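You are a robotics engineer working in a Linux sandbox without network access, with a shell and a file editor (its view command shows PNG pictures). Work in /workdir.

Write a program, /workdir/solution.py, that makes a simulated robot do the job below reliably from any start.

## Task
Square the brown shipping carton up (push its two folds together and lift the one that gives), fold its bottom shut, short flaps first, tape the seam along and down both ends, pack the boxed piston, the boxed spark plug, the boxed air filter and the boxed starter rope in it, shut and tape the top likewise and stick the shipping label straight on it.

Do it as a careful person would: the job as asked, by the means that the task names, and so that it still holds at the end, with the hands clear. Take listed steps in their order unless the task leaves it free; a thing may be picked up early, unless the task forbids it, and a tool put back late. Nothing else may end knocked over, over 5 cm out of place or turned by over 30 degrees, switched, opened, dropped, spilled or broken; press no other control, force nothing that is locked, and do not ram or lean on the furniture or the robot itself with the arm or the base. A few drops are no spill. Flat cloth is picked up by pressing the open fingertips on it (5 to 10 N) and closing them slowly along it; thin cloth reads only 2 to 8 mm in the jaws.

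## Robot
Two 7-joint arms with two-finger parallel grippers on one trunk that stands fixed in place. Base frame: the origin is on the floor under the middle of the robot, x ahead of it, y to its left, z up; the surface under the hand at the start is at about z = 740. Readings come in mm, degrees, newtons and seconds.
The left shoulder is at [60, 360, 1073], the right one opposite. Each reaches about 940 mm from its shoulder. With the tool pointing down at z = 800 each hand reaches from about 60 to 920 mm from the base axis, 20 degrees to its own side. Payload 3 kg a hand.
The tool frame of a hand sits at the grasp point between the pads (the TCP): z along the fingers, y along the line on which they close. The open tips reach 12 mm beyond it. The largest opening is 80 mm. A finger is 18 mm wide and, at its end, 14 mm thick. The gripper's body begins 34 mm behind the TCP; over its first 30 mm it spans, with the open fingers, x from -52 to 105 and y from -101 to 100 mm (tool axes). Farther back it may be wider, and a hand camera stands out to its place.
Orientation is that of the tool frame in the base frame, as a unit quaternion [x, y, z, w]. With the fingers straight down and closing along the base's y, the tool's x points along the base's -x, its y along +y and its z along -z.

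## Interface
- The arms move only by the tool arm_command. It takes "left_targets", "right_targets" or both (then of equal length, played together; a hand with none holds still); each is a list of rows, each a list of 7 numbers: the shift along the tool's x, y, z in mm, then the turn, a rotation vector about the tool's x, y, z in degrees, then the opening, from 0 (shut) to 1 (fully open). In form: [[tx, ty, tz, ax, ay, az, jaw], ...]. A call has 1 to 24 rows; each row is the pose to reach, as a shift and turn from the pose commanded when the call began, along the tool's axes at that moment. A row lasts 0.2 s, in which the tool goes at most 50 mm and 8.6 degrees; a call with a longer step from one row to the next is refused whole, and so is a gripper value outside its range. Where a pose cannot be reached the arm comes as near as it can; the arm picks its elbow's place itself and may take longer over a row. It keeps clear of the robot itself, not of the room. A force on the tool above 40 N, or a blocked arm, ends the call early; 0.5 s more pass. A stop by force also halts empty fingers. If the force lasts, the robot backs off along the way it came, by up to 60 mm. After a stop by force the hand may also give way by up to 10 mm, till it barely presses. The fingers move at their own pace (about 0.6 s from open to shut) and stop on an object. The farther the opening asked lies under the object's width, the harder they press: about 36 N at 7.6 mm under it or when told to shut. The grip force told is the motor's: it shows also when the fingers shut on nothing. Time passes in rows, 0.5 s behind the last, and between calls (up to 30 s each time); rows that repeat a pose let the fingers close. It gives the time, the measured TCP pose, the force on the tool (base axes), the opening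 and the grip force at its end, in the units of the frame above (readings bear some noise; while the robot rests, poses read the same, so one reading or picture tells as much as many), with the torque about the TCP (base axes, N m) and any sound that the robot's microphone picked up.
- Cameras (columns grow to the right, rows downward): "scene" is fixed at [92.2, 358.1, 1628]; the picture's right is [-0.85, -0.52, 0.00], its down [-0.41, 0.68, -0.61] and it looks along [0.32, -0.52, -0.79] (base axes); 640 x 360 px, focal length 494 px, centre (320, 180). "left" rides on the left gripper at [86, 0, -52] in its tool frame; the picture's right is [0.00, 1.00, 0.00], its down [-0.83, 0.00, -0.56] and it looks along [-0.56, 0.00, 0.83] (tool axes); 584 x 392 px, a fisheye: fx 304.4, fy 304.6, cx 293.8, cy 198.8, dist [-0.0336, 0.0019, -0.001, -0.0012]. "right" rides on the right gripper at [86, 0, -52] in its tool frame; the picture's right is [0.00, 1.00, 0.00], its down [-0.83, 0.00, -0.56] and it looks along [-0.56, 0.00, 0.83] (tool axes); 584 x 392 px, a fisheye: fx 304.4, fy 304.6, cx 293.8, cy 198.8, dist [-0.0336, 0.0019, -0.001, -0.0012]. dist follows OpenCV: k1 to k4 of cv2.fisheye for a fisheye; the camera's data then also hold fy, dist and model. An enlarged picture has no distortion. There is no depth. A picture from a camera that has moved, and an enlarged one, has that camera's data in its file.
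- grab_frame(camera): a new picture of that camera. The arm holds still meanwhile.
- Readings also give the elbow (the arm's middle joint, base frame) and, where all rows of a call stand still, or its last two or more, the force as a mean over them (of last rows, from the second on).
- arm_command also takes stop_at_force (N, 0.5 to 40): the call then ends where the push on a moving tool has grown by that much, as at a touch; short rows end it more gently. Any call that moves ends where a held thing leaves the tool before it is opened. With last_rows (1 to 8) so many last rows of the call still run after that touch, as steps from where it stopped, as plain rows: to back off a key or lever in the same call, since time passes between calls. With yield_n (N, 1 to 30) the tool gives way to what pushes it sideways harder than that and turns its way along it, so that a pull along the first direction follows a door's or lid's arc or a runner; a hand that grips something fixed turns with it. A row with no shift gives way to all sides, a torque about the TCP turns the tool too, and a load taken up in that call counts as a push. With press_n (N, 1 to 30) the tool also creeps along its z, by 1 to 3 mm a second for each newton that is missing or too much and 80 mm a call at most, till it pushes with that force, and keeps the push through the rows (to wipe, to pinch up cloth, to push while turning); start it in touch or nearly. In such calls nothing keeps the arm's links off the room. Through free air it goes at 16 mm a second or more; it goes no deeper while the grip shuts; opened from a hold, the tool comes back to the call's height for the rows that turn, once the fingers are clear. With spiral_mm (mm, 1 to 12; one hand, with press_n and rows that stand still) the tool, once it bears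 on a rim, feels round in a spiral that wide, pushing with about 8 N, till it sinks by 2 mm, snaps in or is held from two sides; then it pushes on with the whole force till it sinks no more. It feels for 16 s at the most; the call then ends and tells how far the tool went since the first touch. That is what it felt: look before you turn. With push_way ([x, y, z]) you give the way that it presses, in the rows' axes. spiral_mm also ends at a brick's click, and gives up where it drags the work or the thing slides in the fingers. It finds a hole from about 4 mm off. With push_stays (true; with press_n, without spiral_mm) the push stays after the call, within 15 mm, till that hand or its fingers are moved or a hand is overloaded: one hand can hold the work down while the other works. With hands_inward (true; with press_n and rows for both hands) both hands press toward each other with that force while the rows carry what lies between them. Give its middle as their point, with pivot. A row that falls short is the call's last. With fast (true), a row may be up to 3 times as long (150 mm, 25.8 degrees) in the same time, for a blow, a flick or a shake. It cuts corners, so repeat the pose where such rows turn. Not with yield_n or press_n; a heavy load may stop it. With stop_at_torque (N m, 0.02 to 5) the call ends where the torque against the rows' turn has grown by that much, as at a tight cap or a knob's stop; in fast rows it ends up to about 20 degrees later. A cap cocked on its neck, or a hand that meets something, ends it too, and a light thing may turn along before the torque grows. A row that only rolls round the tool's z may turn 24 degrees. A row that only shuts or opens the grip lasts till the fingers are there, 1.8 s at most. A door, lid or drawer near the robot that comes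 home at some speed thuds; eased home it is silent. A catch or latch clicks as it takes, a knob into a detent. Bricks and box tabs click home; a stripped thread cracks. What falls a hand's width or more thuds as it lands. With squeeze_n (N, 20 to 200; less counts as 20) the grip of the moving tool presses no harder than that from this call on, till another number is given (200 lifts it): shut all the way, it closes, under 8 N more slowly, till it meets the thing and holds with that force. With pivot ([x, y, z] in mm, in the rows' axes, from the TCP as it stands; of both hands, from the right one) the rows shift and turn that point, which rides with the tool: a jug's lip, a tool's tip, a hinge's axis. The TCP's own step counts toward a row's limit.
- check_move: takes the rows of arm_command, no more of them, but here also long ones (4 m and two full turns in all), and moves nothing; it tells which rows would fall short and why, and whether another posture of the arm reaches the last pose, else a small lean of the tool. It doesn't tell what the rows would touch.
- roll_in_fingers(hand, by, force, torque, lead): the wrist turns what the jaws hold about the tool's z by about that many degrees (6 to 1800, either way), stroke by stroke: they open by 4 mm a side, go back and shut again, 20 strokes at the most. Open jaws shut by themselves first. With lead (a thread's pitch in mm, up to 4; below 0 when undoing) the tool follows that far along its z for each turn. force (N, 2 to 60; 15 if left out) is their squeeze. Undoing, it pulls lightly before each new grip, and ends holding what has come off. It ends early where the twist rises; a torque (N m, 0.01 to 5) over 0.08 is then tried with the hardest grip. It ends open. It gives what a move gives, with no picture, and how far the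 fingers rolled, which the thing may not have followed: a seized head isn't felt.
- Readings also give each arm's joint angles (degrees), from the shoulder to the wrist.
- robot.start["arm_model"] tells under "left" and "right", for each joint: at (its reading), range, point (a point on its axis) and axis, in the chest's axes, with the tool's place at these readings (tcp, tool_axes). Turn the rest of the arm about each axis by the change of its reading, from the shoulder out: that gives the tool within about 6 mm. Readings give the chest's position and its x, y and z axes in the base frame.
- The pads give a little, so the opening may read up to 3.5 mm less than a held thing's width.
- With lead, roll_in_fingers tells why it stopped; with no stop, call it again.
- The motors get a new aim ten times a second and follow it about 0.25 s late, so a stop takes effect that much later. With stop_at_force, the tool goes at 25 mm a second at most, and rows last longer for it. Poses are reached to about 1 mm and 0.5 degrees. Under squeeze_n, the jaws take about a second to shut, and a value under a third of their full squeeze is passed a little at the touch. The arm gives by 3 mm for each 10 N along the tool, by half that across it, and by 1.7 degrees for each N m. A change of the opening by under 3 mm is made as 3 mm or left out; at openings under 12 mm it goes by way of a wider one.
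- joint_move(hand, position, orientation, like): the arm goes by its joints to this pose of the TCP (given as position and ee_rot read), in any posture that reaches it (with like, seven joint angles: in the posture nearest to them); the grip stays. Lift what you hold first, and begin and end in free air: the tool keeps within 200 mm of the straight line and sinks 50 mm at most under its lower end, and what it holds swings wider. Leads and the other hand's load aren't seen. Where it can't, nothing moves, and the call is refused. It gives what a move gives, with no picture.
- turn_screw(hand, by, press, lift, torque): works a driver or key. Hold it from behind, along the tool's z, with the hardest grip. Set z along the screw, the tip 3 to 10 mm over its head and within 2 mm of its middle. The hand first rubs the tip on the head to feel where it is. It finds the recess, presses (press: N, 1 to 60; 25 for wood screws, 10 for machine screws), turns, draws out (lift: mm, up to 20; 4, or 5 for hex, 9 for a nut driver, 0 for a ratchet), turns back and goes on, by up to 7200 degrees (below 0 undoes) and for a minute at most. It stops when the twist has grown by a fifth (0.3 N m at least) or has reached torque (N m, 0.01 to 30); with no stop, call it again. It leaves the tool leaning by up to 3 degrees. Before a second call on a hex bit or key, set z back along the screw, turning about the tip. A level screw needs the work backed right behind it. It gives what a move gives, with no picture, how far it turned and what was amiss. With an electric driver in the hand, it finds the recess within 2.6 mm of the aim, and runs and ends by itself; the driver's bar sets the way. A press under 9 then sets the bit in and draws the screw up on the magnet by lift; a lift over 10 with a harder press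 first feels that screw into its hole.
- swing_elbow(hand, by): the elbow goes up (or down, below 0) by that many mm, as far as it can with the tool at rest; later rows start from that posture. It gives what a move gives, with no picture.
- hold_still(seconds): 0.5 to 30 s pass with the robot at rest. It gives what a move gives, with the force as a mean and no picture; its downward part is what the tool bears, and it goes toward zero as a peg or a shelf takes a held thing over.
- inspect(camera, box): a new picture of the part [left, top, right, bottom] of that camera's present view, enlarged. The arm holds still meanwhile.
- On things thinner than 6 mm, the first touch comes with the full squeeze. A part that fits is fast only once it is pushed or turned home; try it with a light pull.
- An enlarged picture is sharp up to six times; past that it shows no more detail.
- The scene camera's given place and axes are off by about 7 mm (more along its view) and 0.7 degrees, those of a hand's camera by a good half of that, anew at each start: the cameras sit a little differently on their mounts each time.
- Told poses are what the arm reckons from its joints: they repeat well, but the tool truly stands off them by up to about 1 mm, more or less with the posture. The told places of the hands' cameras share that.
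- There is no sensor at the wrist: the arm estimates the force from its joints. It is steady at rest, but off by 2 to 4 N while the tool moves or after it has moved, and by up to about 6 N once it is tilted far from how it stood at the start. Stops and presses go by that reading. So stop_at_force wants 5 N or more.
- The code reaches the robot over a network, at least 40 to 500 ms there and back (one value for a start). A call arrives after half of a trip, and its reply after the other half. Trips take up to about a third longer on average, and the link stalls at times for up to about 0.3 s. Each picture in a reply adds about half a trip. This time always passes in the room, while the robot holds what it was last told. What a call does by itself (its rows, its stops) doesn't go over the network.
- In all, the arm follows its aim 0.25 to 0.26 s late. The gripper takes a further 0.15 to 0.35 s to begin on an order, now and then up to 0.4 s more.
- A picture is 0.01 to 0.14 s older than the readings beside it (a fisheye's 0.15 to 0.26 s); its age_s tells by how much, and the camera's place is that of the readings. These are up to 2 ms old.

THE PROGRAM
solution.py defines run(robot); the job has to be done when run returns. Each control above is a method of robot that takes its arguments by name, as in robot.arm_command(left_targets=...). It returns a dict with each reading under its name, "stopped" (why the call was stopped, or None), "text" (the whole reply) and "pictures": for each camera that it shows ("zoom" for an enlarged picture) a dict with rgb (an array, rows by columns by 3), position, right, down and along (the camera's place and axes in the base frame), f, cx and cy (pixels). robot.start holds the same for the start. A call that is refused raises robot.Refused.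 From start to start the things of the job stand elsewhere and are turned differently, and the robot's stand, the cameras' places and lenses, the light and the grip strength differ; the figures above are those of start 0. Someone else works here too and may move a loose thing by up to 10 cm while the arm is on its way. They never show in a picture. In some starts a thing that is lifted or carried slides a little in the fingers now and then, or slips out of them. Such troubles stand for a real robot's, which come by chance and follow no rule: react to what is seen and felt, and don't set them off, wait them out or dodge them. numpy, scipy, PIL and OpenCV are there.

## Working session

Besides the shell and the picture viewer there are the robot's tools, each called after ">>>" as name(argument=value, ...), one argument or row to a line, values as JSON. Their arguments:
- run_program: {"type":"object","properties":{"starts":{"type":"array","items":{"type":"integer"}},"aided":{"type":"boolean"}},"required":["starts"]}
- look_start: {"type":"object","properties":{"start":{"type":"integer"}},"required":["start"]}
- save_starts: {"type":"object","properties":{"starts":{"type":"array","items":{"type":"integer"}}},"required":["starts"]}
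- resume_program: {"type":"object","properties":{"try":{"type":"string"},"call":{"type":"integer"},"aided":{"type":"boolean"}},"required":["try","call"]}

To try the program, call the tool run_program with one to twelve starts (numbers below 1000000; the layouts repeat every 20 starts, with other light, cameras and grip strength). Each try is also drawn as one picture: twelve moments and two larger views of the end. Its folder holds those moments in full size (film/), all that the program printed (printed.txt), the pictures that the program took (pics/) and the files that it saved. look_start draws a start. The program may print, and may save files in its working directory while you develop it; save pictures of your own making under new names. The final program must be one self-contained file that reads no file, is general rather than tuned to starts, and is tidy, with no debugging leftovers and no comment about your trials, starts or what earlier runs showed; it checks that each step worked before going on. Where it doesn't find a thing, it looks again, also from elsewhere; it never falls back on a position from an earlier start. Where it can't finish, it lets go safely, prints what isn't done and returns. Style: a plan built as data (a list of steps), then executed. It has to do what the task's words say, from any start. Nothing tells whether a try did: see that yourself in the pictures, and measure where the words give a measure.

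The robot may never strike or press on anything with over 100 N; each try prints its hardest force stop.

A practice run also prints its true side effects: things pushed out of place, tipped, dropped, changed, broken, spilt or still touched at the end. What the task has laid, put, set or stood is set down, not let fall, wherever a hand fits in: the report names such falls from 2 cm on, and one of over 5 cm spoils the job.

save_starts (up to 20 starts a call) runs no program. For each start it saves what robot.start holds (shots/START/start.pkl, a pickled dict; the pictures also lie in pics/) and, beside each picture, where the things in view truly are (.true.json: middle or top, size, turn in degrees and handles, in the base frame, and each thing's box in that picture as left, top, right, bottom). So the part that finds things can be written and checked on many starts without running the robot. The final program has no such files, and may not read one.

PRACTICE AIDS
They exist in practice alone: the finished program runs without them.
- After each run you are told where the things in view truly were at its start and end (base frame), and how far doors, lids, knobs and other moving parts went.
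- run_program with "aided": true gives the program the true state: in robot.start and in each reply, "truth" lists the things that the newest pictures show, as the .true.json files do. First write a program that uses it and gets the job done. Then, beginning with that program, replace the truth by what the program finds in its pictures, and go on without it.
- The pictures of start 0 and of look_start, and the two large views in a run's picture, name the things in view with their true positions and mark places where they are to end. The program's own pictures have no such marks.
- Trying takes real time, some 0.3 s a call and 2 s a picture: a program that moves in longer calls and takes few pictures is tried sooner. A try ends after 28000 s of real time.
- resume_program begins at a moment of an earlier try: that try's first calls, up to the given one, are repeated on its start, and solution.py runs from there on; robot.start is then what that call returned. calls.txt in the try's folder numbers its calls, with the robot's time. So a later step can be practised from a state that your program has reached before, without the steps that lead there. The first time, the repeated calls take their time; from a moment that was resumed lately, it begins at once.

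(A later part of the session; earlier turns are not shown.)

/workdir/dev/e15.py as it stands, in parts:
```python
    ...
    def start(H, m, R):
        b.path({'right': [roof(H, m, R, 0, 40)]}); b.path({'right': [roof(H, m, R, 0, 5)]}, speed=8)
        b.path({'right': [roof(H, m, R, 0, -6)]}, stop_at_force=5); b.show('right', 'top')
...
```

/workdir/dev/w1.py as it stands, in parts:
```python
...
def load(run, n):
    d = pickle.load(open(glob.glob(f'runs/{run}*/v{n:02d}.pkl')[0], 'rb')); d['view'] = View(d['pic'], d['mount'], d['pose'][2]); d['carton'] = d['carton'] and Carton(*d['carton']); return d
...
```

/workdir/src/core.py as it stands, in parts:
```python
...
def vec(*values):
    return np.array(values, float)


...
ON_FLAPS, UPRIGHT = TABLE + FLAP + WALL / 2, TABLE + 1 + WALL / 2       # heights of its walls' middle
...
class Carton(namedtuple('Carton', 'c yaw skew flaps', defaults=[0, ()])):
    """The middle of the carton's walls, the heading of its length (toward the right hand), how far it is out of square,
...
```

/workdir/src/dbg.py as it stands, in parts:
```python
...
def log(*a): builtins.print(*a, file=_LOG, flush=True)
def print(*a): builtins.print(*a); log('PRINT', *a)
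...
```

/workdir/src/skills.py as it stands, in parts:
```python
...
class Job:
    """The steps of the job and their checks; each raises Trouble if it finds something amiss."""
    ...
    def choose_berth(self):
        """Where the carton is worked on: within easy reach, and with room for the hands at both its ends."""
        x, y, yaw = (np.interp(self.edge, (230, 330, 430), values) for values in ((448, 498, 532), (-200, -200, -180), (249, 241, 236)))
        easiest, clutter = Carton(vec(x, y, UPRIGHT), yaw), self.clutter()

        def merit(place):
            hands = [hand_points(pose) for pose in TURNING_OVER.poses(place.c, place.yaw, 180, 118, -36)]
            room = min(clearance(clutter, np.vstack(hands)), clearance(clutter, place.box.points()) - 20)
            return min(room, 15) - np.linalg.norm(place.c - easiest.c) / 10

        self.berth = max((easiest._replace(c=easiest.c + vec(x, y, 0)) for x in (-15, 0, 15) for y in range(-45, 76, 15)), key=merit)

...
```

```bash
cd /workdir && cat src/view.py; cat dev/mock.py dev/mall
```

```text
# ---------------------------------------------------------------- pictures

SHARP, SOFT, WIDE = range(3)           # how far an edge's trace is spread
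CAMERA_AT = vec(86, 0, -52)
CAMERA_AXES = np.column_stack([Y, vec(-.827, 0, -.562), vec(-.562, 0, .827)])


def looking(eye, target, down):
    """The hand's pose that puts its camera at eye, looking at target."""
    z = unit(target - eye)
    y = unit(down - z * (down @ z))
    R = np.column_stack([np.cross(y, z), y, z]) @ CAMERA_AXES.T
    return Pose(eye - R @ CAMERA_AT, R, 80)


def blurred(image, sigma):
    return cv2.GaussianBlur(image, (0, 0), sigma, borderType=cv2.BORDER_CONSTANT)


def sample(image, u, v):
    values = cv2.remap(image, u.reshape(-1, u.shape[-1]), v.reshape(-1, v.shape[-1]), cv2.INTER_LINEAR)
    return values.reshape(u.shape + image.shape[2:])


def floor_plan(x, y, z, step):
    """Points of a level plane as an image: rows along x, columns along y."""
    return np.dstack(np.broadcast_arrays(np.arange(*x, step)[:, None], np.arange(*y, step), z))


class View:
    """A hand camera's picture. `mount` is a small turn that corrects the camera's told axes.

    `tone` holds brightness, redness and blueness against the table's wood; `edges` the edges' strength and direction.
    """

    def __init__(self, picture, mount, jaw=80):
        self.picture, self.p = picture, vec(*picture['position'])
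        self.R = self.axes(mount)
        red, green, blue = np.moveaxis(np.log(picture['rgb'].astype(np.float32) + 12), 2, 0)
        self.colour = np.dstack([(red + green + blue) / 3, red - green, blue - green])
        gap = max(0, 1.4 * jaw - 22)
        half = np.array([(228, 4), (284, 100), (284, 320), (221, 320), (gap + 76, 260), (gap, 260), (gap, 362)])
        clear_of_fingers = np.vstack([half, half[::-1] * (-1, 1)]) + (picture['cx'], 0)
        self.usable = cv2.fillPoly(np.zeros_like(red), [np.int32(clear_of_fingers)], 1)
        wood = self.colour[(self.usable > 0) & (self.colour[..., 0] > 4.4) & (abs(self.colour[..., 2] + .32) < .2)]
        plain = wood[wood[:, 1] <= np.percentile(wood[:, 1], 40)] if len(wood) else np.zeros((1, 3), np.float32)
        self.tone = blurred(self.colour, 1) - np.median(plain, 0)
        smooth = blurred(self.colour * np.float32([1, 3, 1.5]), 1.2)
        du, dv = (cv2.Sobel(smooth, -1, *order, scale=1 / 8) for order in ((1, 0), (0, 1)))
        steep = np.sqrt((du * du + dv * dv).sum(2))
        edges = np.dstack([(du * du - dv * dv).sum(2), 2 * (du * dv).sum(2)]) * (self.usable / (steep + 1e-6) / (steep + .04))[..., None]
        self.edges = [blurred(edges, .8), blurred(edges, 2.7), blurred(edges, 1.5) + blurred(edges, 5)]

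    def axes(self, mount):
        told = np.column_stack([self.picture[name] for name in ('right', 'down', 'along')])
        return told @ Rotation.from_rotvec(mount, degrees=True).as_matrix()

    def pixels(self, points):
        picture = self.picture
        x, y, z = np.moveaxis(np.float32((points - self.p) @ self.R), -1, 0)
        r = np.hypot(x, y) + 1e-6
        angle = np.arctan2(r, z)
        k = angle / r * np.polyval(np.float32([*picture['dist'][::-1], 1]), angle * angle)
        return np.float32(picture['cx'] + picture['f'] * k * x), np.float32(picture['cy'] + picture['fy'] * k * y)

    def at(self, image, points):
        return sample(image, *self.pixels(points))

    def support(self, points, steps, spread):
        """How clearly the picture has an edge at each point, running along its step."""
        (u, v), (u2, v2) = self.pixels(points), self.pixels(points + steps)
        du, dv = u2 - u, v2 - v
        edges = sample(self.edges[spread], u, v)
        return (edges[..., 0] * (dv * dv - du * du) - 2 * edges[..., 1] * du * dv) / (du * du + dv * dv + 1e-6)

    def sees(self, points, panels):
        """Whether the panels leave the points in sight, for each hypothesis."""
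        corner, a, b = np.moveaxis(np.float32(panels), 2, 0)
        normal = np.cross(a, b)
        into = np.linalg.inv(np.stack([a, b, normal / np.linalg.norm(normal, axis=-1, keepdims=True)], -1))
        eye = into @ (np.float32(self.p) - corner)[..., None]
        local = into @ np.float32(points).transpose(0, 2, 1)[:, None] - into @ corner[..., None]
        depth = local[:, :, 2]
        way = depth / (depth - eye[:, :, 2] + 1e-3)
        u, v = (local[:, :, k] + (eye[:, :, k] - local[:, :, k]) * way for k in (0, 1))
        return ~((depth * np.sign(eye[:, :, 2]) < -1.5) & (abs(u - .5) < .5) & (abs(v - .5) < .5)).any(1)


def calibrate(views):
    """The correction of a camera's mount that makes its rays to the same marks meet."""
    plan = floor_plan((150, 950), (views[0].p[1] - 400, views[0].p[1] + 400), TABLE + 20, 1.25)
    found, pairs = [], []
    for view in views:
        grey = np.clip(view.at(view.colour[..., 0], plan) * 110 - 380, 0, 255).astype(np.uint8)
        usable = cv2.erode(view.at(view.usable, plan).astype(np.uint8), np.ones((15, 15)))
        marks, looks = cv2.SIFT_create(1500, contrastThreshold=.01).detectAndCompute(grey, usable)
        if len(marks) < 20:
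            raise Trouble('a camera shows too little')
        found.append((view, plan[0, 0] + 1.25 * np.array([(mark.pt[1] - .25, mark.pt[0] - .25, 0) for mark in marks]), looks))
    for (view, spots, looks), (other, other_spots, other_looks) in combinations(found, 2):
        unlike = cdist(looks, other_looks) + 1e3 * (cdist(spots, other_spots) > 70)
        best, second = np.sort(unlike, 1)[:, :2].T
        sure = (best < .7 * second) & (best < 250)
        pairs.append(((view, spots[sure]), (other, other_spots[unlike.argmin(1)[sure]])))

    def misses(mount):
        gaps = [mount / .4]
        for pair in pairs:
            rays = [(spots - view.p) @ view.R @ view.axes(mount).T for view, spots in pair]
            slopes = [ray[:, :2] / ray[:, 2:] for ray in rays]
            hits = [view.p[:2] + slope * (TABLE + 20 - view.p[2]) for (view, _), slope in zip(pair, slopes)]
            gap, drift = hits[0] - hits[1], slopes[0] - slopes[1]
            height = -(gap * drift).sum(1, keepdims=True) / ((drift * drift).sum(1, keepdims=True) + .02 ** 2)
            gaps.append(np.c_[gap + height * drift, .02 * height].ravel())
        return np.concatenate(gaps)

    rough = least_squares(misses, np.zeros(3), loss='soft_l1', f_scale=.7).x
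    return least_squares(misses, rough, loss='cauchy', f_scale=.7).x


# ---------------------------------------------------------------- paints: how much a pixel looks like a material

def ramp(values, low, high):
    return np.clip((values - low) / (high - low), 0, 1)


def tint(view):
    """The colour as a complex number, 0 for white."""
    return view.tone[..., 1] + .11 + 1j * (view.tone[..., 2] - .255)


def hued(hue, least):
    def paint(view):
        colour = tint(view) * np.exp(-1j * np.radians(hue))
        return ramp(colour.real - 2.5 * abs(colour.imag), least, least + .12)
    return paint


def wooden(view):
    return ramp(view.tone[..., 0], -.5, -.3) * ramp(view.tone[..., 2], .16, .1)


def not_wooden(view):
    return ramp(np.hypot(view.tone[..., 1], view.tone[..., 2]), .1, .2)


def brown(view):
    return ramp(view.tone[..., 1], .025, .055) * ramp(view.tone[..., 2], .12, .06)


def white(view):
    return ramp(view.tone[..., 0], .15, .35) * ramp(abs(tint(view)), .16, .1)


def grey(view):
    return ramp(view.tone[..., 0], -.35, -.2) * ramp(abs(tint(view)), .15, .1)


def dark(view):
    return ramp(view.tone[..., 0], -.1, -.3) * ramp(abs(tint(view) - .06j), .2, .13)


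def showing(views, paint):
    """A function that tells how strongly the views show this paint at given points."""
    images = [np.float32(np.dstack([paint(view) * view.usable, view.usable])) for view in views]

    def at(points):
        total = sum(view.at(image, points) for view, image in zip(views, images))
        return total[..., 0] / np.maximum(total[..., 1], 1)
    return at


def densest(views, region, z, *paints):
    """The point of a level region where these paints (paint, radius) gather most."""
    plan = floor_plan(*region, z, 4)
    heat = np.prod([blurred(showing(views, paint)(plan), radius / 4) for paint, radius in paints], 0)
    return plan.reshape(-1, 3)[heat.argmax()]


# ---------------------------------------------------------------- shapes
# A shape is an array (hypothesis, part, vector, xyz); its parts are panels [corner, side, side] or lines [start, step].

def placed(parts, x, y, yaw):
    flat = (parts[..., 0] + 1j * parts[..., 1]) * np.exp(1j * np.radians(yaw))[:, None, None]
    flat[:, :, 0] += (x + 1j * y)[:, None]
    return np.stack(np.broadcast_arrays(flat.real, flat.imag, parts[..., 2]), -1)


def borders(panels):
    corner, a, b = np.moveaxis(panels, 2, 0)
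    return np.stack([np.concatenate([corner, corner + b, corner, corner + a], 1), np.concatenate([a, a, b, b], 1)], 2)


def tube_shape(x, y, yaw, skew):
    """The carton lying on a long wall: square at a skew of 0, flat at -88."""
    rise = WIDTH * (cos(skew)[:, None] * Z - sin(skew)[:, None] * X)
    run = LENGTH * X + 0 * rise
    corner, panels = (TABLE + BOARD + 1) * Z - (run + rise * X) / 2, []
    for side, half in ((rise, WALL / 2 - 3), (run, WALL / 2), (-rise, WALL / 2 - 3)):
        way = side / np.linalg.norm(side, axis=1, keepdims=True)
        face = corner + BOARD * np.cross(way, Y)
        panels.append(np.broadcast_arrays(face - half * Y, side, 2 * half * Y))
        panels += [np.broadcast_arrays(face + 2 * way + k * half * Y, side - 4 * way, k * FLAP * Y) for k in (-1, 1)]
        corner = corner + side
    return placed(np.transpose(panels, (2, 0, 1, 3)), x, y, yaw)


def carton_shape(z, x, y, yaw, skew, *flaps):
    """The standing carton with its walls' middle at z; flaps for which no angle is given stand up."""
    across = cos(skew)[:, None] * Y - sin(skew)[:, None] * X
    along, panels = X + 0 * across, []
    walls = [(k * along, LENGTH, WIDTH * across, z + WALL / 2 - 4) for k in (1, -1)] + [(k * across, WIDTH, LENGTH * along, z + WALL / 2) for k in (-1, 1)]
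    for (outward, span, side, hinge), angle in zip_longest(walls, flaps):
        middle, top = outward * span / 2 + hinge * Z, FLAP if angle is None else 0
        panels.append(np.broadcast_arrays(middle + outward * BOARD / 2 - side * .505 + top * Z, side * 1.01, (TABLE + BOARD - hinge - top) * Z))
        if angle is not None:
            s, c = sin(angle + 0 * x)[:, None], cos(angle + 0 * x)[:, None]
            panels.append(np.broadcast_arrays(middle + (outward * c + Z * s) * BOARD * (1 + s) / 2 - side * .49, side * .98, FLAP * (Z * c - outward * s)))
    return placed(np.transpose(panels, (2, 0, 1, 3)), x, y, yaw)


def box_shape(box, x, y, yaw):
    """A box's top and sides; of a sheet only its face."""
    a, b, c = (turn(X, box.lean) * box.size).T
    top = box.c[2] * Z + (c - a - b) / 2
    panels = [[top, a, b], [top, a, -c], [top, b, -c], [top + b, a, -c], [top + a, b, -c]]
    return placed(np.array([part for part in panels if min(np.linalg.norm(part[1:], axis=1)) > 5][:5 if box.size.min() > 5 else 1]), x, y, yaw)


def gun_shape(x, y, yaw):
    """The outline of the tape gun's handle and the rims of its hub and roll; x and y give the place to grip."""
    handle = borders(np.array([[[vec(-115, -HANDLE_WIDTH / 2, TABLE + 39), 128 * X, HANDLE_WIDTH * Y]]]))[0, [0, 1, 0, 1, 0, 1, 2, 3]]
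    rims = [[level(HUB, TABLE + 55) + radius * heading(angle), radius * (heading(angle + 20) - heading(angle))]
            for radius in (37.5, 54.5) for angle in range(0, 360, 20)]
    return placed(np.array([*handle, *rims]), x, y, yaw)


def edge_match(views, shape, spread):
    """How well the views bear out each hypothesis' edges."""
    solid, k = shape.shape[2] == 3, np.linspace(.1, .9, 5)
    starts, steps = np.moveaxis(borders(shape) if solid else shape, 2, 0)
    points = (starts[:, :, None] + steps[:, :, None] * k[:, None]).reshape(len(shape), -1, 3)
    total = seen = 0
    for view in views:
        weights = view.at(view.usable, points) * (view.sees(points, shape) if solid else 1)
        total += (view.support(points, np.repeat(steps, len(k), 1) / 50, spread) * weights).sum(1)
        seen += weights.sum(1)
    return total / (seen + points.shape[1] / 10)


def paint_match(shown, panels):
    """How much of each hypothesis' panels has the paint that is shown."""
    corner, a, b = np.moveaxis(panels[:, :, :, None], 2, 0)
    u, v = grid((.12, .88, 3), (.12, .88, 3)).T[..., None]
    return shown((corner + u * a + v * b).reshape(len(panels), -1, 3)).mean(1)


def best_of(score, middle, span, trials, rounds):
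    """The values within middle +- span that score best."""
    crowd = middle + span * np.random.default_rng(0).uniform(-1, 1, (trials // 100, 100, len(span)))
    scores = np.concatenate([score(*batch.T) for batch in crowd])
    crowd = np.vstack([middle, np.vstack(crowd)[np.argsort(-scores)[:12 * len(span)]]])
    return differential_evolution(lambda values: -score(*values), np.c_[middle - span, middle + span], init=crowd, maxiter=rounds, seed=0,
                                  strategy='randtobest1bin', recombination=.9, tol=1e-3, polish=False, vectorized=True, updating='deferred').x


Fit = namedtuple('Fit', 'score edges paint values')


def fit(views, shape, middle, span, paint=None, spread=SHARP):
    """The values (x, y, yaw, ...) within middle +- span for which the shape best matches the views."""
    shown, span = paint and showing(views, paint), vec(*span)

    def painted(form):
        return paint_match(shown, form) if paint else np.ones(len(form))

    def score(spread, *values):
        form = shape(*values)
        return edge_match(views, form, spread) + painted(form) / 2

    rough = best_of(partial(score, WIDE), vec(*middle), span, 3000, 10 * len(span))
    fine = best_of(partial(score, spread), rough, np.minimum(span, 5), 200, 8 * len(span))
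    form = shape(*fine[:, None])
    return Fit(score(spread, *fine[:, None])[0], edge_match(views, form, spread)[0], painted(form)[0], fine)


"""usage: python3 dev/mock.py layouts... ; kinematic dry run of the plan in tmp/plan.py"""
import sys, os, pickle, json, glob, builtins, traceback, time
os.chdir('/workdir/tmp')
for f in ('core', 'view', 'find', 'skills', 'plan'): exec(open(f'/workdir/src/{f}.py').read())
np.set_printoptions(precision=0, suppress=True, linewidth=200)
V = os.environ.get('V')
def log(*a):
    if V: print(*a)
def layout(s):
    T = {}
    for f in glob.glob(f'/workdir/shots/{s}/pics/*.true.json'):
        d = json.load(open(f)); d = d['things'] if isinstance(d, dict) else d
        for t in d: T[t['name']] = t
    extra = json.load(open('/workdir/dev/extra.json')).get(str(s), {})
    T.update(extra); return T
def boxpts(x0, x1, y0, y1, z0, z1, n=(3, 3, 3)): return [(x, y, z) for x in np.linspace(x0, x1, n[0]) for y in np.linspace(y0, y1, n[1]) for z in np.linspace(z0, z1, n[2])]
BODY = np.array(boxpts(-20, 20, -100, 100, -36, -100, (2, 11, 3)) + boxpts(-52, -28, -16, 16, -46, -82, (2, 2, 2)) + [(x, y, z) for y in (-13, 13) for x, z in ((78, -48), (95, -59), (115, -72), (105, -90))])
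def mock_points(jaw): return np.vstack([BODY] + [boxpts(-8.7, 8.7, s * jaw / 2, s * (jaw / 2 + 13.5), 12.4, -20, (2, 2, 2)) for s in (-1, 1)])
class Robot:
    class Refused(Exception): pass
    def __init__(s, n):
        s.start = pickle.load(open(f'/workdir/shots/{n}/start.pkl', 'rb')); s.T = layout(n)
        s.arms = {k: Arm(s.start, k) for k in SIDES}; s.Q = {k: vec(*s.start[k + '_joint angles']) for k in SIDES}
        s.aim = {k: s.pose(k) for k in SIDES}; s.t = 0; s.reset(); s.calls = 0; s.jaw = {k: 80 for k in SIDES}
    def reset(s): s.worst = {'left': 99, 'right': 99, 'apart': 999, 'leaf': 999, 'obj': (999, '')}; s.jm = 0
    def pose(s, k):
        p, R, *_ = s.arms[k].forward(s.Q[k][None]); return Pose(p[0], R[0], 80)
    def reply(s, stopped=None, text='heard: snap'):
        r = dict(stopped=stopped, text=text, time=s.t); s.calls += 1
        for k in SIDES:
            q = s.pose(k); r[k + '_position'] = q.p; r[k + '_ee_rot'] = Rotation.from_matrix(q.R).as_quat(); r[k + '_gripper_width'] = s.jaw[k]
            r[k + '_wrist_force'] = vec(0, 0, 0); r[k + '_joint angles'] = s.Q[k]; r[k + '_finger_force'] = 0; r[k + '_torque'] = vec(0, 0, 0)
        return r
    def check(s):
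        B = {k: s.hands.arms[k].balls(s.Q[k][None])[0] for k in SIDES}
        for k in SIDES:
            s.worst[k] = min(s.worst[k], s.hands.arms[k].comfort(s.Q[k][None], None)[0])
            c = B[k][:, :3]; r = B[k][:, 3]; d = s.leaf.distances(c) - r
            if V == '2' and d.min() < min(0, s.worst['leaf']): print(k, d.argmin(), c[d.argmin()], s.Q[k])
            s.worst['leaf'] = min(s.worst['leaf'], d.min())
            q = s.pose(k); P = q.p + mock_points(s.jaw[k]) @ q.R.T
            for name, box in s.boxes.items():
                if any(w in s.step for w in ((['tape the'] if 'gun' in name else ['label'] if name in ('label', 'feeder') else [name]))): continue
                d = abs((P - box.c) @ box.axes) - box.size / 2; d = np.linalg.norm(np.maximum(d, 0), axis=1) + np.minimum(d.max(1), 0)
                e = abs((c[14:19] - box.c) @ box.axes) - box.size / 2; e = np.linalg.norm(np.maximum(e, 0), axis=1) - r[14:19]
                s.worst['obj'] = min(s.worst['obj'], (min(d.min(), e.min()), k[0] + ':' + name))
        s.worst['apart'] = min(s.worst['apart'], (cdist(B['left'][:, :3], B['right'][:, :3]) - B['right'][:, 3] - B['left'][:, 3:]).min())
    def arm_command(s, **kw):
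        rows = {k: kw[k + '_targets'] for k in SIDES if k + '_targets' in kw}; st = dict(s.aim); n = len(next(iter(rows.values()))); assert n <= 24
        for i in range(n):
            for k, rr in rows.items():
                row = np.array(rr[i]); q = Pose(st[k].p + st[k].R @ row[:3], st[k].R @ Rotation.from_rotvec(row[3:6], degrees=True).as_matrix(), 80)
                g = s.aim[k].gap(q); assert kw.get('fast') or (g[0] <= 50.01 and g[1] <= 8.61), g
                s.aim[k] = q; s.jaw[k] = row[6] * 80 or 22
                for _ in range(3): s.Q[k] = np.clip(s.arms[k].step(s.Q[k][None], q)[0][0], s.arms[k].low, s.arms[k].high)
                if max(s.pose(k).gap(q)) > 2: s.aim[k] = s.pose(k); return s.reply(None, 'out of reach')
            s.check(); s.t += .2
        s.t += .9
        return s.reply('as much as was asked' if 'stop_at_force' in kw else None)
    def joint_move(s, hand, position, orientation, like):
        q = Pose(vec(*position), Rotation.from_quat(orientation).as_matrix(), 80); Q = vec(*like)
        for _ in range(5): Q = s.arms[hand].step(Q[None], q)[0][0]
        Q0 = s.Q[hand]; keep = dict(s.worst)
        for k in np.linspace(0, 1, 9):
            s.Q[hand] = Q0 + k * (Q - Q0); s.check()
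        s.worst.update({k: keep[k] for k in SIDES}); s.worst[hand] = min(s.worst[hand], min(s.hands.arms[hand].room(s.hands.arms[hand].balls((Q0 + k * (Q - Q0))[None]))[0] for k in np.linspace(0, 1, 9)))
        if s.hands.arms[hand].load: LOADED.append(int(abs(Q - Q0).max()))
        s.aim[hand] = q; s.jm += 1; s.t += 3.5; log('    jm', hand, Q); return s.reply()
    def hold_still(s, seconds): s.t += seconds; return s.reply()
NAMES = ['q1','q2','q3','q4','q5','q6','q7','sing','elbz','wall','wristz','mast','other']
def parts(arm, q, other=None):
    Q = q[None]; B = arm.balls(Q); centres, radii = B[..., :3], B[0, :, 3]; elbow, wrist = centres[:, 5:7].mean(1), centres[:, 14:16]
    m = [*np.minimum(np.minimum(Q - arm.low, arm.high - Q)[0], [99, 99, 99, 1.5 * (174 - 11 * abs(sin(q[4])) - q[3]), 99, 99, 99]), q[5] - 3, (elbow[0, 2] - 1020) / 4, arm.room(B)[0], (wrist[..., 2].min() - 820) / 2, (np.hypot(centres[..., 0], centres[..., 1]) - radii - 60).min() / 3,
         99 if other is None else (cdist(centres[0], other[:, :3]) - radii[:, None] - other[:, 3]).min() / 2]
    return f'{NAMES[int(np.argmin(m))]}={min(m):.0f}'
_bp = Arm.best_posture
def best_posture(self, path, now, others=None, like=None):
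    tr, m = _bp(self, path, now, others, like); others = others or [None] * len(path)
    self.why = 'first pose unreachable' if tr is None else f'{m:.0f}: ' + ' '.join(parts(self, q, o) + ('' if max(Pose(*[a[0] for a in self.forward(q[None])[:2]], 0).gap(p)) < 2 else '(FAR)') for q, o, p in zip(tr, others, path)) + f' q0={tr[0]}'
    if V and m < 8: print('      ', self.why)
    return tr, m
Arm.best_posture = best_posture

ROBOT = [None]; LOADED = []
def thing(name):
    t = ROBOT[0].T[name]
    if name == 'red tape gun': return Thing(vec(*t['centre']) + turn(Z, t['yaw']) @ vec(-37.1, -16.9, 0), t['yaw'], vec(0, 0, 0))
    return Thing(vec(*t['centre']), t['yaw'], vec(*t['size']))
class View:
    picture = None
    def __init__(s, *a): pass
def view(self, side): self.views[side] = View(); return self.views[side]
Eyes.view = view
calibrate = lambda views: np.zeros(3)
find_table_edge = lambda views: ROBOT[0].edge
def find_tube(views, guess, reach):
    if reach > 200: c = ROBOT[0].T['brown shipping carton']; return Carton(level(vec(*c['centre']) + 85 * heading(c['yaw']), TABLE + 5), c['yaw'] % 360, -88)
    return guess._replace(c=level(guess.c, TABLE + BOARD + 85 * cos(guess.skew)))
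def find_carton(views, guess, reach): return guess._replace(flaps=(90, 90, 44, 44)[:len(guess.flaps)])
find_shut_carton = lambda views, guess, reach: guess
find_gun = lambda views, guess, reach: thing('red tape gun')
find_box = lambda name, views, guess, reach: thing('boxed ' + name) if reach > 60 else guess
taped_share = lambda *a: (1, 1)
find_label = lambda views, guess, reach: guess if guess.c[2] > 830 else thing('shipping label')._replace(size=LABEL)
find_leaflet = lambda views, guess, reach: ROBOT[0].leaf
def require(c, m):
    if not c and 'room' in m: raise Trouble(m)
def check_square(self): self.carton = self.carton._replace(skew=0); self.see_carton(find_tube)
def bear(self, pose, normal, force, unloaded):
    off = -normal * (3 if abs(normal[2]) < .5 else 0)
    self.hands.go('right', pose.by(off)); return off
Job.bear = bear
DRAGS, _dc = [], Job.draw_clear
def draw_clear(self, *a): DRAGS.append(1); _dc(self, *a)
Job.draw_clear = draw_clear
if os.path.exists('/workdir/tmp/plan.py'): exec(open('/workdir/tmp/plan.py').read())
def dry(n):
    robot = ROBOT[0] = Robot(n); robot.edge = robot.T['red tape gun']['centre'][0] - 214; lf = json.load(open(f'/workdir/tmp/leaf{n}.json')); robot.leaf = Thing(vec(*lf[:3]), lf[3], LEAFLET, -27)
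    job = Job(robot); robot.hands = job.hands; out = []; t0 = time.process_time()
    g, lab = thing('red tape gun'), thing('shipping label')
    robot.boxes = B = {k: thing('boxed ' + k) for k in BOXES}; B['label'] = lab.part(*PARTS['label'][0]); B['feeder'] = lab.part(*PARTS['label'][1])
    B['gunA'] = g.part(vec(-52, 0, 0), vec(130, 22, 28)); B.update({f'gunB{k}': g.part(HUB, vec(106, 28, 52))._replace(yaw=30 * k) for k in range(6)}); B['gunC'] = g.part(vec(177, -32, 0), vec(24, 24, 52))
    for step in PLAN[int(os.environ.get('A', 0)):int(os.environ.get('B', 99))]:
        robot.reset(); bad = ''; name = robot.step = step.name; c0 = job.carton
        try: step.action(job); (check_square if 'square' in name else step.check)(job)
        except Trouble as e: bad = ' !!' + str(e) + ' @' + ','.join(f.name for f in traceback.extract_tb(e.__traceback__)[2:]) + ('\n      ' + job.hands.arms[str(e).split()[1]].why if 'posture' in str(e) else '')
        if 'square' in name and not bad: out.append(f'{c0.c[:2]}{c0.yaw:.0f}>{(job.carton.c - 45 * job.carton.along - c0.c)[:2]}{job.carton.yaw:.0f}')
        if LOADED: out.append(f'L{LOADED}'); LOADED.clear()
        if 'upright' in name and not bad: out.append(f'berth{job.berth.c[:2]}')
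        if 'pack' in name: B.pop(name[9:]); out += ['DRAG ' + name[9:]] * len(DRAGS); DRAGS.clear()
        short = ''.join(w[:3] for w in name.split() if w not in ('the', 'flap', 'fold', 'carton'))
        w = robot.worst; msg = f"{short}[l{w['left']:.0f} r{w['right']:.0f} a{w['apart']:.0f} f{w['leaf']:.0f} {w['obj'][1]}{w['obj'][0]:.0f} j{robot.jm}]{bad}"
        if V or bad or min(w['left'], w['right']) < 2.5 or w['apart'] < 2 or w['leaf'] < 5 or w['obj'][0] < 6: out.append(msg)
        log(msg)
        if bad: break
    print(n, f'e{robot.edge:.0f} t{robot.t:.0f} c{robot.calls} cpu{time.process_time() - t0:.0f}', *([] if V else out), flush=True)
for n in map(int, sys.argv[1:]): dry(n)
#!/bin/bash
cd /workdir; export OMP_NUM_THREADS=1 OPENBLAS_NUM_THREADS=1
(python3 dev/mock.py 0 1 2 3 4 5 6 7 8 9 > tmp/m1 2>&1 &  python3 dev/mock.py 10 11 12 13 14 15 16 17 18 19 > tmp/m2 2>&1; wait); cat tmp/m1 tmp/m2 | cut -c1-${1:-260}
```

```bash
cd /workdir && export OMP_NUM_THREADS=1 OPENBLAS_NUM_THREADS=1; cat tmp/plan.py 2>/dev/null | head; time V=1 B=9 python3 dev/mock.py 2 | cut -c1-400 | tail -30; python3 - <<'E'
import json,glob
for s in range(20):
    for f in glob.glob(f'/workdir/shots/{s}/pics/*.true.json'):
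        d=json.load(open(f)); d=d['things'] if isinstance(d,dict) else d
        g=[t for t in d if t['name']=='red tape gun']
        if g: print(s, round(g[0]['centre'][0]-214), round(g[0]['centre'][1]), end=' | '); break
E
```

```text
    jm left [ 24.   3.   1. 120. -24.  84. -37.]
    jm left [  2. -33.   6. 142.   4.  71.   6.]
finthi[l10 r36 a279 f162 l:label194 j2]
    jm right [ 64. -50. -46. 139. -33.  82. -64.]
    jm right [ -37.  -27.   27.  134.   13.   71. -109.]
    jm left [ 81.  -9. -40. 117.  -6.  69. -44.]
    jm left [  2. -33.   6. 142.   4.  71.   6.]
squup[l9 r13 a46 f67 r:gunB39 j4]
stabotup[l15 r12 a251 f119 l:feeder33 j0]
firshobot[l15 r13 a298 f220 r:gunB4132 j0]
secshobot[l15 r32 a207 f190 r:feeder162 j0]
firlonbot[l15 r20 a264 f254 r:gunB4235 j0]
seclonbot[l15 r24 a298 f206 r:gunB3230 j0]
    jm right [-138.   59.  136.  128.  -40.   74. -174.]
    jm right [-51.  37. 102. 104.  26.  99. -99.]
       4: mast=13 other=23 sing=20 other=16 mast=16 other=4 q0=[ 56.  -5.  16. 130.   8.  30. -12.]
    jm left [ 56.  -5.  16. 130.   8.  30. -12.]
    jm left [-13. -35.  18. 142.  11.  72.  -1.]
    jm right [-134.   62.  135.  127.  -43.   77. -171.]
    jm right [ 18.  -6.   0. 102.   9. 111.  19.]
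tapbot[l15 r13 a4 f95 l:feeder200 j6]
       -6: q4=36 q4=-5 q4=-2 q4=-1 q4=-5 q4=-5 q4=6 elbz=5 q4=4 q4=1 q4=-6 q4=-2 q4=8 sing=8 q4=9 q4=4 q7=7 q0=[ 59. -57. -50. 138. -40.  87. -41.]
turupr[l32 r36 a298 f216 l:feeder215 j0] !!the right arm has no posture for this @transport,approach,ready
      -6: q4=36 q4=-5 q4=-2 q4=-1 q4=-5 q4=-5 q4=6 elbz=5 q4=4 q4=1 q4=-6 q4=-2 q4=8 sing=8 q4=9 q4=4 q7=7 q0=[ 59. -57. -50. 138. -40.  87. -41.]
2 e230 t395 c155 cpu23
1 280 -506 | 2 230 -506 | 6 330 -506 | 14 380 -506 | 16 280 -506 | 
real	0m24.599s
user	0m24.132s
sys	0m0.329s
```

```bash
cd /workdir && grep -h "STOP" -B3 runs/061_start302/log.txt | cut -c1-260 | head -40; grep -rl "near the robot" runs/*/log.txt runs/*/printed.txt 2>/dev/null | head -20
```

```text
   v17 carton .25,.95/.27,1.00 [ 441.4 -193. ] 251.3 err [-2.6  2.2] 0.3 skew -1 [ 83. 106.  42.  43.] |  -109 90 bb=44 fb=40 lb=87 lw=89 rb=87 rw=89 2s
   v18 gun .70,1.00 [ 404.6 -524.3] 0.9 err [-2.9 -0.1] -1.1 0s
   jm right [  36.  -77.  -51.  153.  -56.   69. -166.]
   STOP #146 stopped in row 8 (right hand): the arm was blocked (arm near the robot's body); the commanded pose is now the measured one
runs/061_start302/log.txt
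runs/063_start302/log.txt
runs/061_start302/printed.txt
runs/063_start302/printed.txt
```

```bash
cd /workdir && python3 - <<'E'
import re,glob
import numpy as np
rows=[]
for f in sorted(glob.glob('runs/*/log.txt')):
    for l in open(f):
        for m in re.finditer(r'q([lr]) \[([-\d,]+)\]',l):
            q=list(map(int,m.group(2).split(',')))
            if q[3]>=158: rows.append((f.split('/')[1],l.split()[2],m.group(1),q))
for r in rows: print(r)
import pickle
s=pickle.load(open('shots/2/start.pkl','rb'))
print(s['arm_model']['right'])
E
cat runs/063_start302/log.txt | cut -c1-220 | tail -30
```

```text
('063_start302', 'run+12', 'r', [39, -73, -72, 158, -75, 56, -161])
('063_start302', 'run+12', 'r', [40, -70, -79, 160, -82, 51, -159])
('063_start302', 'run+12', 'r', [42, -69, -87, 160, -91, 47, -156])
('063_start302', 'run+12', 'r', [46, -69, -96, 158, -100, 45, -152])
('063_start302', 'run+12', 'r', [42, -68, -87, 160, -90, 46, -156])
('063_start302', 'run+12', 'r', [38, -72, -71, 159, -74, 55, -161])
('063_start302', 'run+12', 'r', [34, -77, -60, 158, -64, 63, -165])
('063_start302', 'run+12', 'r', [32, -74, -70, 162, -73, 56, -164])
('063_start302', 'run+12', 'r', [33, -72, -77, 164, -81, 51, -162])
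('063_start302', 'run+12', 'r', [26, -32, -74, 166, -62, 12, -171])
('063_start302', 'run+12', 'r', [27, -25, -74, 167, -57, 5, -175])
('063_start302', 'run+12', 'r', [53, -71, -69, 160, -80, 57, -142])
('063_start302', 'run+12', 'r', [52, -71, -69, 160, -80, 57, -142])
{'at': [5.21, 0.13, 5.0, 117.17, -0.02, 62.69, 10.14], 'range': [[-164.0, 164.0], [-99.0, 99.0], [-164.0, 164.0], [6.0, 174.0], [-164.0, 164.0], [-33.0, 179.0], [-209.0, 119.0]], 'point': [[60.0, -360.0, 0.0], [60.0, -360.0, 0.0], [60.7, -359.9, 316.0], [141.9, -345.3, 315.8], [515.0, -278.1, 213.0], [515.0, -278.1, 213.0], [601.6, -262.5, 106.0]], 'axis': [[0.0, 0.0, 1.0], [-0.0908, 0.9959, 0.0], [0.0023, 0.0002, 1.0], [-0.1772, 0.9842, 0.0002], [0.8745, 0.1576, -0.4587], [-0.1774, 0.9841, -0.0001], [0.0002, 0.0, -1.0]], 'slides': [False, False, False, False, False, False, False], 'tcp': [601.6, -262.5, 6.0], 'tool_axes': [[-1.0, -0.0012, -0.0002], [-0.0012, 1.0, 0.0], [0.0002, 0.0, -1.0]]}
  . #40 ready+24 | qr [-26,-28,2,138,1,70,-24]
   jm right [  36.  -77.  -51.  152.  -56.   69. -166.]
  . #42 ready+24 | qr [36,-77,-51,152,-56,69,-166]
PRINT offset 0 0 [  36.  -77.  -51.  152.  -56.   69. -166.]
  . #43 run+12 | r z1070 d[0.3 0.3 0.2] F[0.6 0.  1. ] w45.8 | qr [34,-77,-60,158,-64,63,-165]
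PRINT    1070 [  34.  -77.  -60.  158.  -64.   63. -165.] 
  . #44 run+12 | r z1010 d[-0.2  0.5  0.3] F[0.6 0.9 0.8] w45.8 | qr [32,-74,-70,162,-73,56,-164]
PRINT    1010 [  32.  -74.  -70.  162.  -73.   56. -164.] 
  . #45 run+12 | r z971 d[0.1 0.9 0.6] F[0.3 0.4 1.7] w45.8 | qr [33,-72,-77,164,-81,51,-162]
PRINT    970 [  33.  -72.  -77.  164.  -81.   51. -162.] 
  . #46 run+12 | r z930 d[0.2 0.1 0.2] F[ 0.9 -0.2  2. ] w45.8 | qr [26,-32,-74,166,-62,12,-171]
PRINT    930 [  26.  -32.  -74.  166.  -62.   12. -171.] [ -9.  37.  12.   3.  27. -34. -12.]
   STOP #47 stopped in row 2 (right hand): the arm was blocked (arm near the robot's body); the commanded pose is now the measured one
  . #47 run+12 | r z916 d[0. 0. 0.] F[ 1.2  0.1 -0.2] w45.8 | qr [27,-25,-74,167,-57,5,-175]
PRINT    stopped in row 2 (right hand): the arm was blocked (arm near the robot's body); the commanded pose is now the measured one [ 408.1 -522.9  916.1] [  27.  -25.  -74.  167.  -57.    5. -175.]
  . #48 run+16 | r z917 d[-1.1 -0.8  1.1] F[ 0.4 -0.3  0.2] w45.8 | qr [68,-18,-100,153,-42,3,-176]
  . #49 run+16 | qr [37,-45,-53,142,-39,47,-175]
   jm right [-25. -28.   2. 138.   1.  70. -24.]
  . #51 ready+24 | qr [-25,-28,1,138,1,70,-24]
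   jm right [  55.  -73.  -51.  151.  -62.   70. -147.]
  . #53 ready+24 | qr [55,-73,-51,151,-62,70,-147]
PRINT offset 50 100 [  55.  -73.  -51.  151.  -62.   70. -147.]
  . #54 run+12 | r z1070 d[ 0.   0.6 -0.2] F[-0.1 -0.8  1. ] w45.8 | qr [53,-73,-59,157,-70,63,-145]
PRINT    1070 [  53.  -73.  -59.  157.  -70.   63. -145.] 
  . #55 run+12 | r z1010 d[0.4 0.3 0.4] F[ 1.5 -0.6  0.9] w45.8 | qr [53,-71,-69,160,-80,57,-142]
PRINT    1010 [  53.  -71.  -69.  160.  -80.   57. -142.] 
  . #56 run+12 | r z1010 d[0.1 0.2 0.3] F[ 1.6 -0.6  0.9] w45.8 | qr [52,-71,-69,160,-80,57,-142]
PRINT    1010 [  52.  -71.  -69.  160.  -80.   57. -142.] 
  . #57 run+12 | qr [55,-73,-51,151,-62,70,-147]
PRINT    1130.0 [  55.  -73.  -51.  151.  -62.   70. -147.] 
```

```bash
cd /workdir && ls -d runs/*202* runs/*102* runs/*start2 2>/dev/null; for d in runs/*202*; do echo $d; grep -v '^  \. ' $d/log.txt | grep -E '^==|PRINT|STOP' | cut -c1-200; done; cat tmp/k3.py | head -50
```

```text
runs/055_start102
runs/058_start202
runs/059_start202
runs/058_start202
== 0 find the things [0s] #0 real 0
== 1 square the carton up [45s] #26 real 64
== 2 stand the carton bottom up [166s] #67 real 168
== 3 fold the first short bottom flap [205s] #82 real 203
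   STOP #93 stopped in row 7 (right hand): the held thing left the tool; the commanded pose is now the measured one
== 4 fold the second short bottom flap [241s] #100 real 237
== 5 fold the first long bottom flap [278s] #117 real 272
== 6 fold the second long bottom flap [299s] #128 real 290
== 7 tape the bottom [320s] #139 real 310
PRINT Trying to tape the bottom: the roller does not meet the carton.
PRINT The left hand is hindered: out of reach.
== 8 turn the carton upright [448s] #202 real 461
PRINT Trying to turn the carton upright: the carton is not to be seen.
PRINT Trying to turn the carton upright: the right arm has no posture for this.
PRINT Trying to turn the carton upright: the carton is not to be seen.
PRINT Trying to turn the carton upright: the right arm has no posture for this.
PRINT Trying to turn the carton upright: the carton is not to be seen.
PRINT GAVE UP turn the carton upright
runs/059_start202
import os; os.chdir('/workdir')
for f in ('core', 'view', 'find', 'skills'): exec(open(f'src/{f}.py').read())
exec(open('dev/model.py').read())
np.set_printoptions(precision=0, suppress=True, linewidth=200)
arm = Arm(MODEL, 'right')
for name, q in (('safe', (42,-69,-87,160,-91,47,-156)), ('safe', (53,-71,-69,160,-80,57,-142)), ('ok', (32,-74,-70,162,-73,56,-164)), ('edge', (33,-72,-77,164,-81,51,-162)), ('pred bad', (35,-69,-86,164,-89,46,-159)), ('dodged', (26,-32,-74,166,-62,12,-171)), ('blocked', (27,-25,-74,167,-57,5,-175)), ('std', (0,-30,0,169,0,60,20)), ('std', (0,-30,30,169,40,60,20))):
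    Q = vec(*q)[None]; p, R, pts, ax = arm.forward(Q); B = arm.balls(Q)[0]
    sh = np.array([pts[0,1] + k * ax[0,1] for k in (-70, 0, 70)]); col = np.array([pts[0,1] - k * Z for k in (100, 200, 300)])
    print(name, q, 'shoulder', (cdist(sh, B[9:, :3]) - B[9:, 3]).min(1), 'column', (cdist(col, B[9:, :3]) - B[9:, 3]).min(1), 'wrist', pts[0,4], np.linalg.norm(pts[0,4]-pts[0,1]).round(), 'elbow', pts[0,3])grep: runs/059_start202/log.txt: No such file or directory
```

```bash
cd /workdir && export OMP_NUM_THREADS=1 OPENBLAS_NUM_THREADS=1; cat > tmp/plan.py <<'E'
if os.environ.get('BERTH'):
    def choose_berth(self):
        x, y, yaw = map(float, os.environ['BERTH'].split(','))
        self.berth = Carton(vec(x, y, UPRIGHT), yaw)
    Job.choose_berth = choose_berth
E
for b in 465,-200,249 480,-200,249 448,-200,255 465,-200,255 448,-230,251 465,-230,251 495,-200,245 480,-220,246; do echo $b; done | xargs -P2 -I{} sh -c 'echo {} $(BERTH={} B=9 python3 dev/mock.py 2 | cut -c1-330 | head -1)'
```

```text
465,-200,249 2 e230 t394 c155 cpu23 [ 413. -197.]279>[60. 0.]272 L[92, 59] turupr[l32 r36 a303 f212 l:feeder216 j0] !!the right arm has no posture for this @transport,approach,ready
480,-200,249 2 e230 t441 c172 cpu25 [ 413. -197.]279>[60. 0.]272 L[92, 60] berth[ 480. -200.] turupr[l16 r0 a240 f77 r:gunB227 j3]
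448,-200,255 2 e230 t437 c171 cpu24 [ 413. -197.]279>[60. 0.]272 L[90, 65] berth[ 448. -200.] turupr[l8 r2 a233 f124 l:feeder27 j3]
465,-200,255 2 e230 t437 c171 cpu24 [ 413. -197.]279>[60. 0.]272 stabotup[l18 r26 a251 f120 r:gunB45 j0] L[91, 65] berth[ 465. -200.]
448,-230,251 2 e230 t394 c155 cpu23 [ 413. -197.]279>[60. 0.]272 L[80, 66] turupr[l32 r36 a325 f215 l:feeder216 j0] !!the right arm has no posture for this @transport,approach,ready
465,-230,251 2 e230 t438 c170 cpu25 [ 413. -197.]279>[60. 0.]272 stabotup[l15 r24 a251 f105 r:gunB55 j0] L[83, 65] berth[ 465. -230.] turupr[l10 r2 a240 f91 r:gunB315 j2]
495,-200,245 2 e230 t396 c156 cpu22 [ 413. -197.]279>[60. 0.]272 L[96] turupr[l28 r36 a309 f219 l:feeder222 j0] !!the right arm has no posture for this @transport,approach,ready
480,-220,246 2 e230 t397 c156 cpu20 [ 413. -197.]279>[60. 0.]272 L[91, 59] turupr[l28 r36 a325 f210 l:feeder219 j0] !!the right arm has no posture for this @transport,approach,ready
```

```bash
cd /workdir && sed -i 's/((448, 498, 532), (-200, -200, -180), (249, 241, 236))/((468, 498, 532), (-200, -200, -180), (254, 243, 236))/' src/skills.py && time dev/mall 330
```

```text
0 e280 t949 c387 cpu46 [ 421. -218.]271>[30. 30.]271 L[85] berth[ 483. -200.] turupr[l17 r0 a240 f39 r:gunB427 j3] L[86]
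1 e280 t954 c390 cpu46 [ 385. -178.]280>[60.  0.]272 squup[l2 r8 a46 f197 l:starter rope20 j3] L[85] berth[ 483. -200.] turupr[l17 r0 a240 f121 l:starter rope17 j3] L[86]
2 e230 t491 c195 cpu29 [ 413. -197.]279>[60.  0.]272 stabotup[l17 r25 a251 f120 r:gunB45 j0] L[92, 65] berth[ 468. -200.] pacspaplu[l32 r37 a338 f311 l:label307 j0] !!the left arm has no posture for this @ready
      -3: mast=3 q4=-2 q4=-3 q4=-1 q4=2 q0=[-35. -56.  50. 138.  39.  87. 102.]
3 e330 t395 c155 cpu22 [ 517. -138.]278>[-75. -15.]260 L[77] turupr[l32 r36 a310 f271 l:feeder223 j0] !!the right arm has no posture for this @transport,approach,ready
      -2: q4=36 q4=-2 q4=3 q4=6 q4=2 q4=1 elbz=6 elbz=-0 elbz=1 q4=2 q4=-2 q4=1 sing=-1 sing=-1 sing=3 q4=6 q7=-0 q0=[ 60. -56. -49. 138. -39.  87. -34.]
4 e380 t393 c153 cpu23 [ 579. -206.]263>[-45.  15.]254 L[83] turupr[l27 r36 a306 f376 l:feeder233 j0] !!the right arm has no posture for this @transport,approach,ready
      -5: q4=33 q4=-3 q4=5 q4=8 q4=4 q4=3 q4=9 q4=10 q4=2 q4=-2 q4=-5 q4=0 q4=11 q4=12 q4=10 q4=2 q7=3 q0=[ -6. -32.   2. 141.   1.  71. -64.]
5 e280 t948 c388 cpu44 [ 390. -152.]270>[60.  0.]272 squup[l4 r5 a46 f136 l:piston4 j3] L[77] berth[ 483. -200.] turupr[l17 r0 a240 f85 r:gunB415 j3] L[78]
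6 e330 t401 c155 cpu23 [ 561. -156.]350>[0. 0.]266 squup[l17 r9 a26 f2 l:feeder14 j2] L[83] turupr[l32 r36 a310 f268 l:label223 j0] !!the right arm has no posture for this @transport,approach,ready
      -2: q4=36 q4=-2 q4=3 q4=6 q4=2 q4=1 elbz=6 elbz=-0 elbz=1 q4=2 q4=-2 q4=1 sing=-1 sing=-1 sing=3 q4=6 q7=-0 q0=[ 60. -56. -49. 138. -39.  87. -34.]
7 e430 t392 c153 cpu20 [ 630. -130.]270>[-15.   0.]270 L[75] turupr[l30 r36 a302 f374 l:label236 j0] !!the right arm has no posture for this @transport,approach,ready
      -4: q4=33 q4=-3 q4=6 q4=9 q4=7 q4=5 q4=7 q4=7 q4=2 q4=-1 q4=-1 q4=2 q4=16 q4=18 q4=14 q4=2 q7=-3 q0=[ -1. -32.  -0. 141.  -0.  71. -57.]
8 e280 t944 c386 cpu28 [ 471. -199.]262>[-15.   0.]272 L[85] berth[ 483. -200.] turupr[l17 r0 a240 f89 l:label27 j3] L[86]
9 e380 t393 c153 cpu15 [ 561. -173.]241>[0. 0.]254 L[83] turupr[l32 r36 a306 f383 l:piston257 j0] !!the right arm has no posture for this @transport,approach,ready
      -5: q4=33 q4=-3 q4=5 q4=8 q4=4 q4=3 q4=9 q4=10 q4=2 q4=-2 q4=-5 q4=-0 q4=11 q4=12 q4=10 q4=2 q7=3 q0=[ -6. -32.   2. 141.   1.  71. -64.]
10 e330 t365 c144 cpu23 [ 476. -167.]258>[0. 0.]258 L[83] turupr[l32 r36 a310 f255 l:feeder245 j0] !!the right arm has no posture for this @transport,approach,ready
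      -2: q4=36 q4=-2 q4=3 q4=6 q4=2 q4=1 elbz=6 elbz=-0 elbz=1 q4=2 q4=-2 q4=1 sing=-1 sing=-1 sing=3 q4=6 q7=-0 q0=[ 60. -56. -49. 138. -39.  87. -34.]
11 e330 t392 c154 cpu24 [568. -65.]287>[-15. -15.]272 L[82] turupr[l32 r36 a292 f285 l:feeder219 j0] !!the right arm has no posture for this @transport,approach,ready
      -7: q4=36 q4=-7 q4=-1 q4=2 q4=-2 q4=-4 q4=4 elbz=1 q4=-0 q4=-3 q4=-6 q4=-4 sing=-4 sing=-5 sing=-0 q4=1 q7=-2 q0=[ 61. -55. -49. 138. -38.  86. -32.]
12 e380 t393 c153 cpu23 [ 565. -184.]297>[0. 0.]278 L[83] turupr[l31 r36 a306 f331 l:feeder229 j0] !!the right arm has no posture for this @transport,approach,ready
      -5: q4=33 q4=-3 q4=5 q4=8 q4=4 q4=3 q4=9 q4=10 q4=2 q4=-2 q4=-5 q4=0 q4=11 q4=12 q4=10 q4=2 q7=3 q0=[ -6. -32.   2. 141.   1.  71. -64.]
13 e380 t364 c142 cpu22 [ 580. -180.]270>[0. 0.]270 L[83] turupr[l31 r36 a306 f352 l:label227 j0] !!the right arm has no posture for this @transport,approach,ready
      -5: q4=33 q4=-3 q4=5 q4=8 q4=4 q4=3 q4=9 q4=10 q4=2 q4=-2 q4=-5 q4=0 q4=11 q4=12 q4=10 q4=2 q7=3 q0=[ -6. -32.   2. 141.   1.  71. -64.]
14 e380 t390 c151 cpu22 [ 663. -184.]266>[-45.   0.]266 L[83] turupr[l27 r36 a306 f414 l:label227 j0] !!the right arm has no posture for this @transport,approach,ready
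      -5: q4=33 q4=-3 q4=5 q4=8 q4=4 q4=3 q4=9 q4=10 q4=2 q4=-2 q4=-5 q4=0 q4=11 q4=12 q4=10 q4=3 q7=3 q0=[ -6. -32.   2. 141.   1.  71. -64.]
15 e380 t394 c153 cpu21 [ 539. -165.]257>[45. 45.]257 L[77] turupr[l28 r36 a306 f350 l:label231 j0] !!the right arm has no posture for this @transport,approach,ready
      -5: q4=33 q4=-3 q4=5 q4=8 q4=4 q4=3 q4=9 q4=10 q4=2 q4=-2 q4=-5 q4=0 q4=11 q4=12 q4=10 q4=2 q7=3 q0=[ -6. -32.   2. 141.   1.  71. -64.]
16 e280 t949 c388 cpu44 [ 422. -222.]265>[75. 30.]272 L[85] berth[ 483. -200.] turupr[l16 r0 a240 f73 r:gunB427 j3] L[86]
17 e380 t396 c156 cpu23 [ 494. -177.]276>[0. 0.]260 L[83] turupr[l32 r36 a306 f316 l:feeder232 j0] !!the right arm has no posture for this @transport,approach,ready
      -5: q4=33 q4=-3 q4=5 q4=8 q4=4 q4=3 q4=9 q4=10 q4=3 q4=-2 q4=-5 q4=0 q4=11 q4=12 q4=10 q4=2 q7=3 q0=[ -6. -32.   2. 141.   1.  71. -64.]
18 e380 t399 c155 cpu23 [ 565. -215.]282>[-45. -45.]254 L[83] turupr[l27 r36 a306 f371 l:label234 j0] !!the right arm has no posture for this @transport,approach,ready
      -5: q4=33 q4=-3 q4=5 q4=8 q4=4 q4=3 q4=9 q4=10 q4=3 q4=-2 q4=-5 q4=0 q4=11 q4=12 q4=10 q4=3 q7=3 q0=[ -6. -32.   2. 141.   1.  71. -64.]
19 e380 t393 c153 cpu23 [ 600. -174.]253>[-15. -15.]272 L[83] turupr[l31 r36 a306 f286 l:feeder226 j0] !!the right arm has no posture for this @transport,approach,ready
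      -5: q4=33 q4=-3 q4=5 q4=8 q4=4 q4=3 q4=9 q4=10 q4=2 q4=-2 q4=-5 q4=0 q4=11 q4=12 q4=10 q4=2 q7=3 q0=[ -6. -32.   2. 141.   1.  71. -64.]
real	5m0.649s
user	9m4.467s
sys	0m1.697s
```

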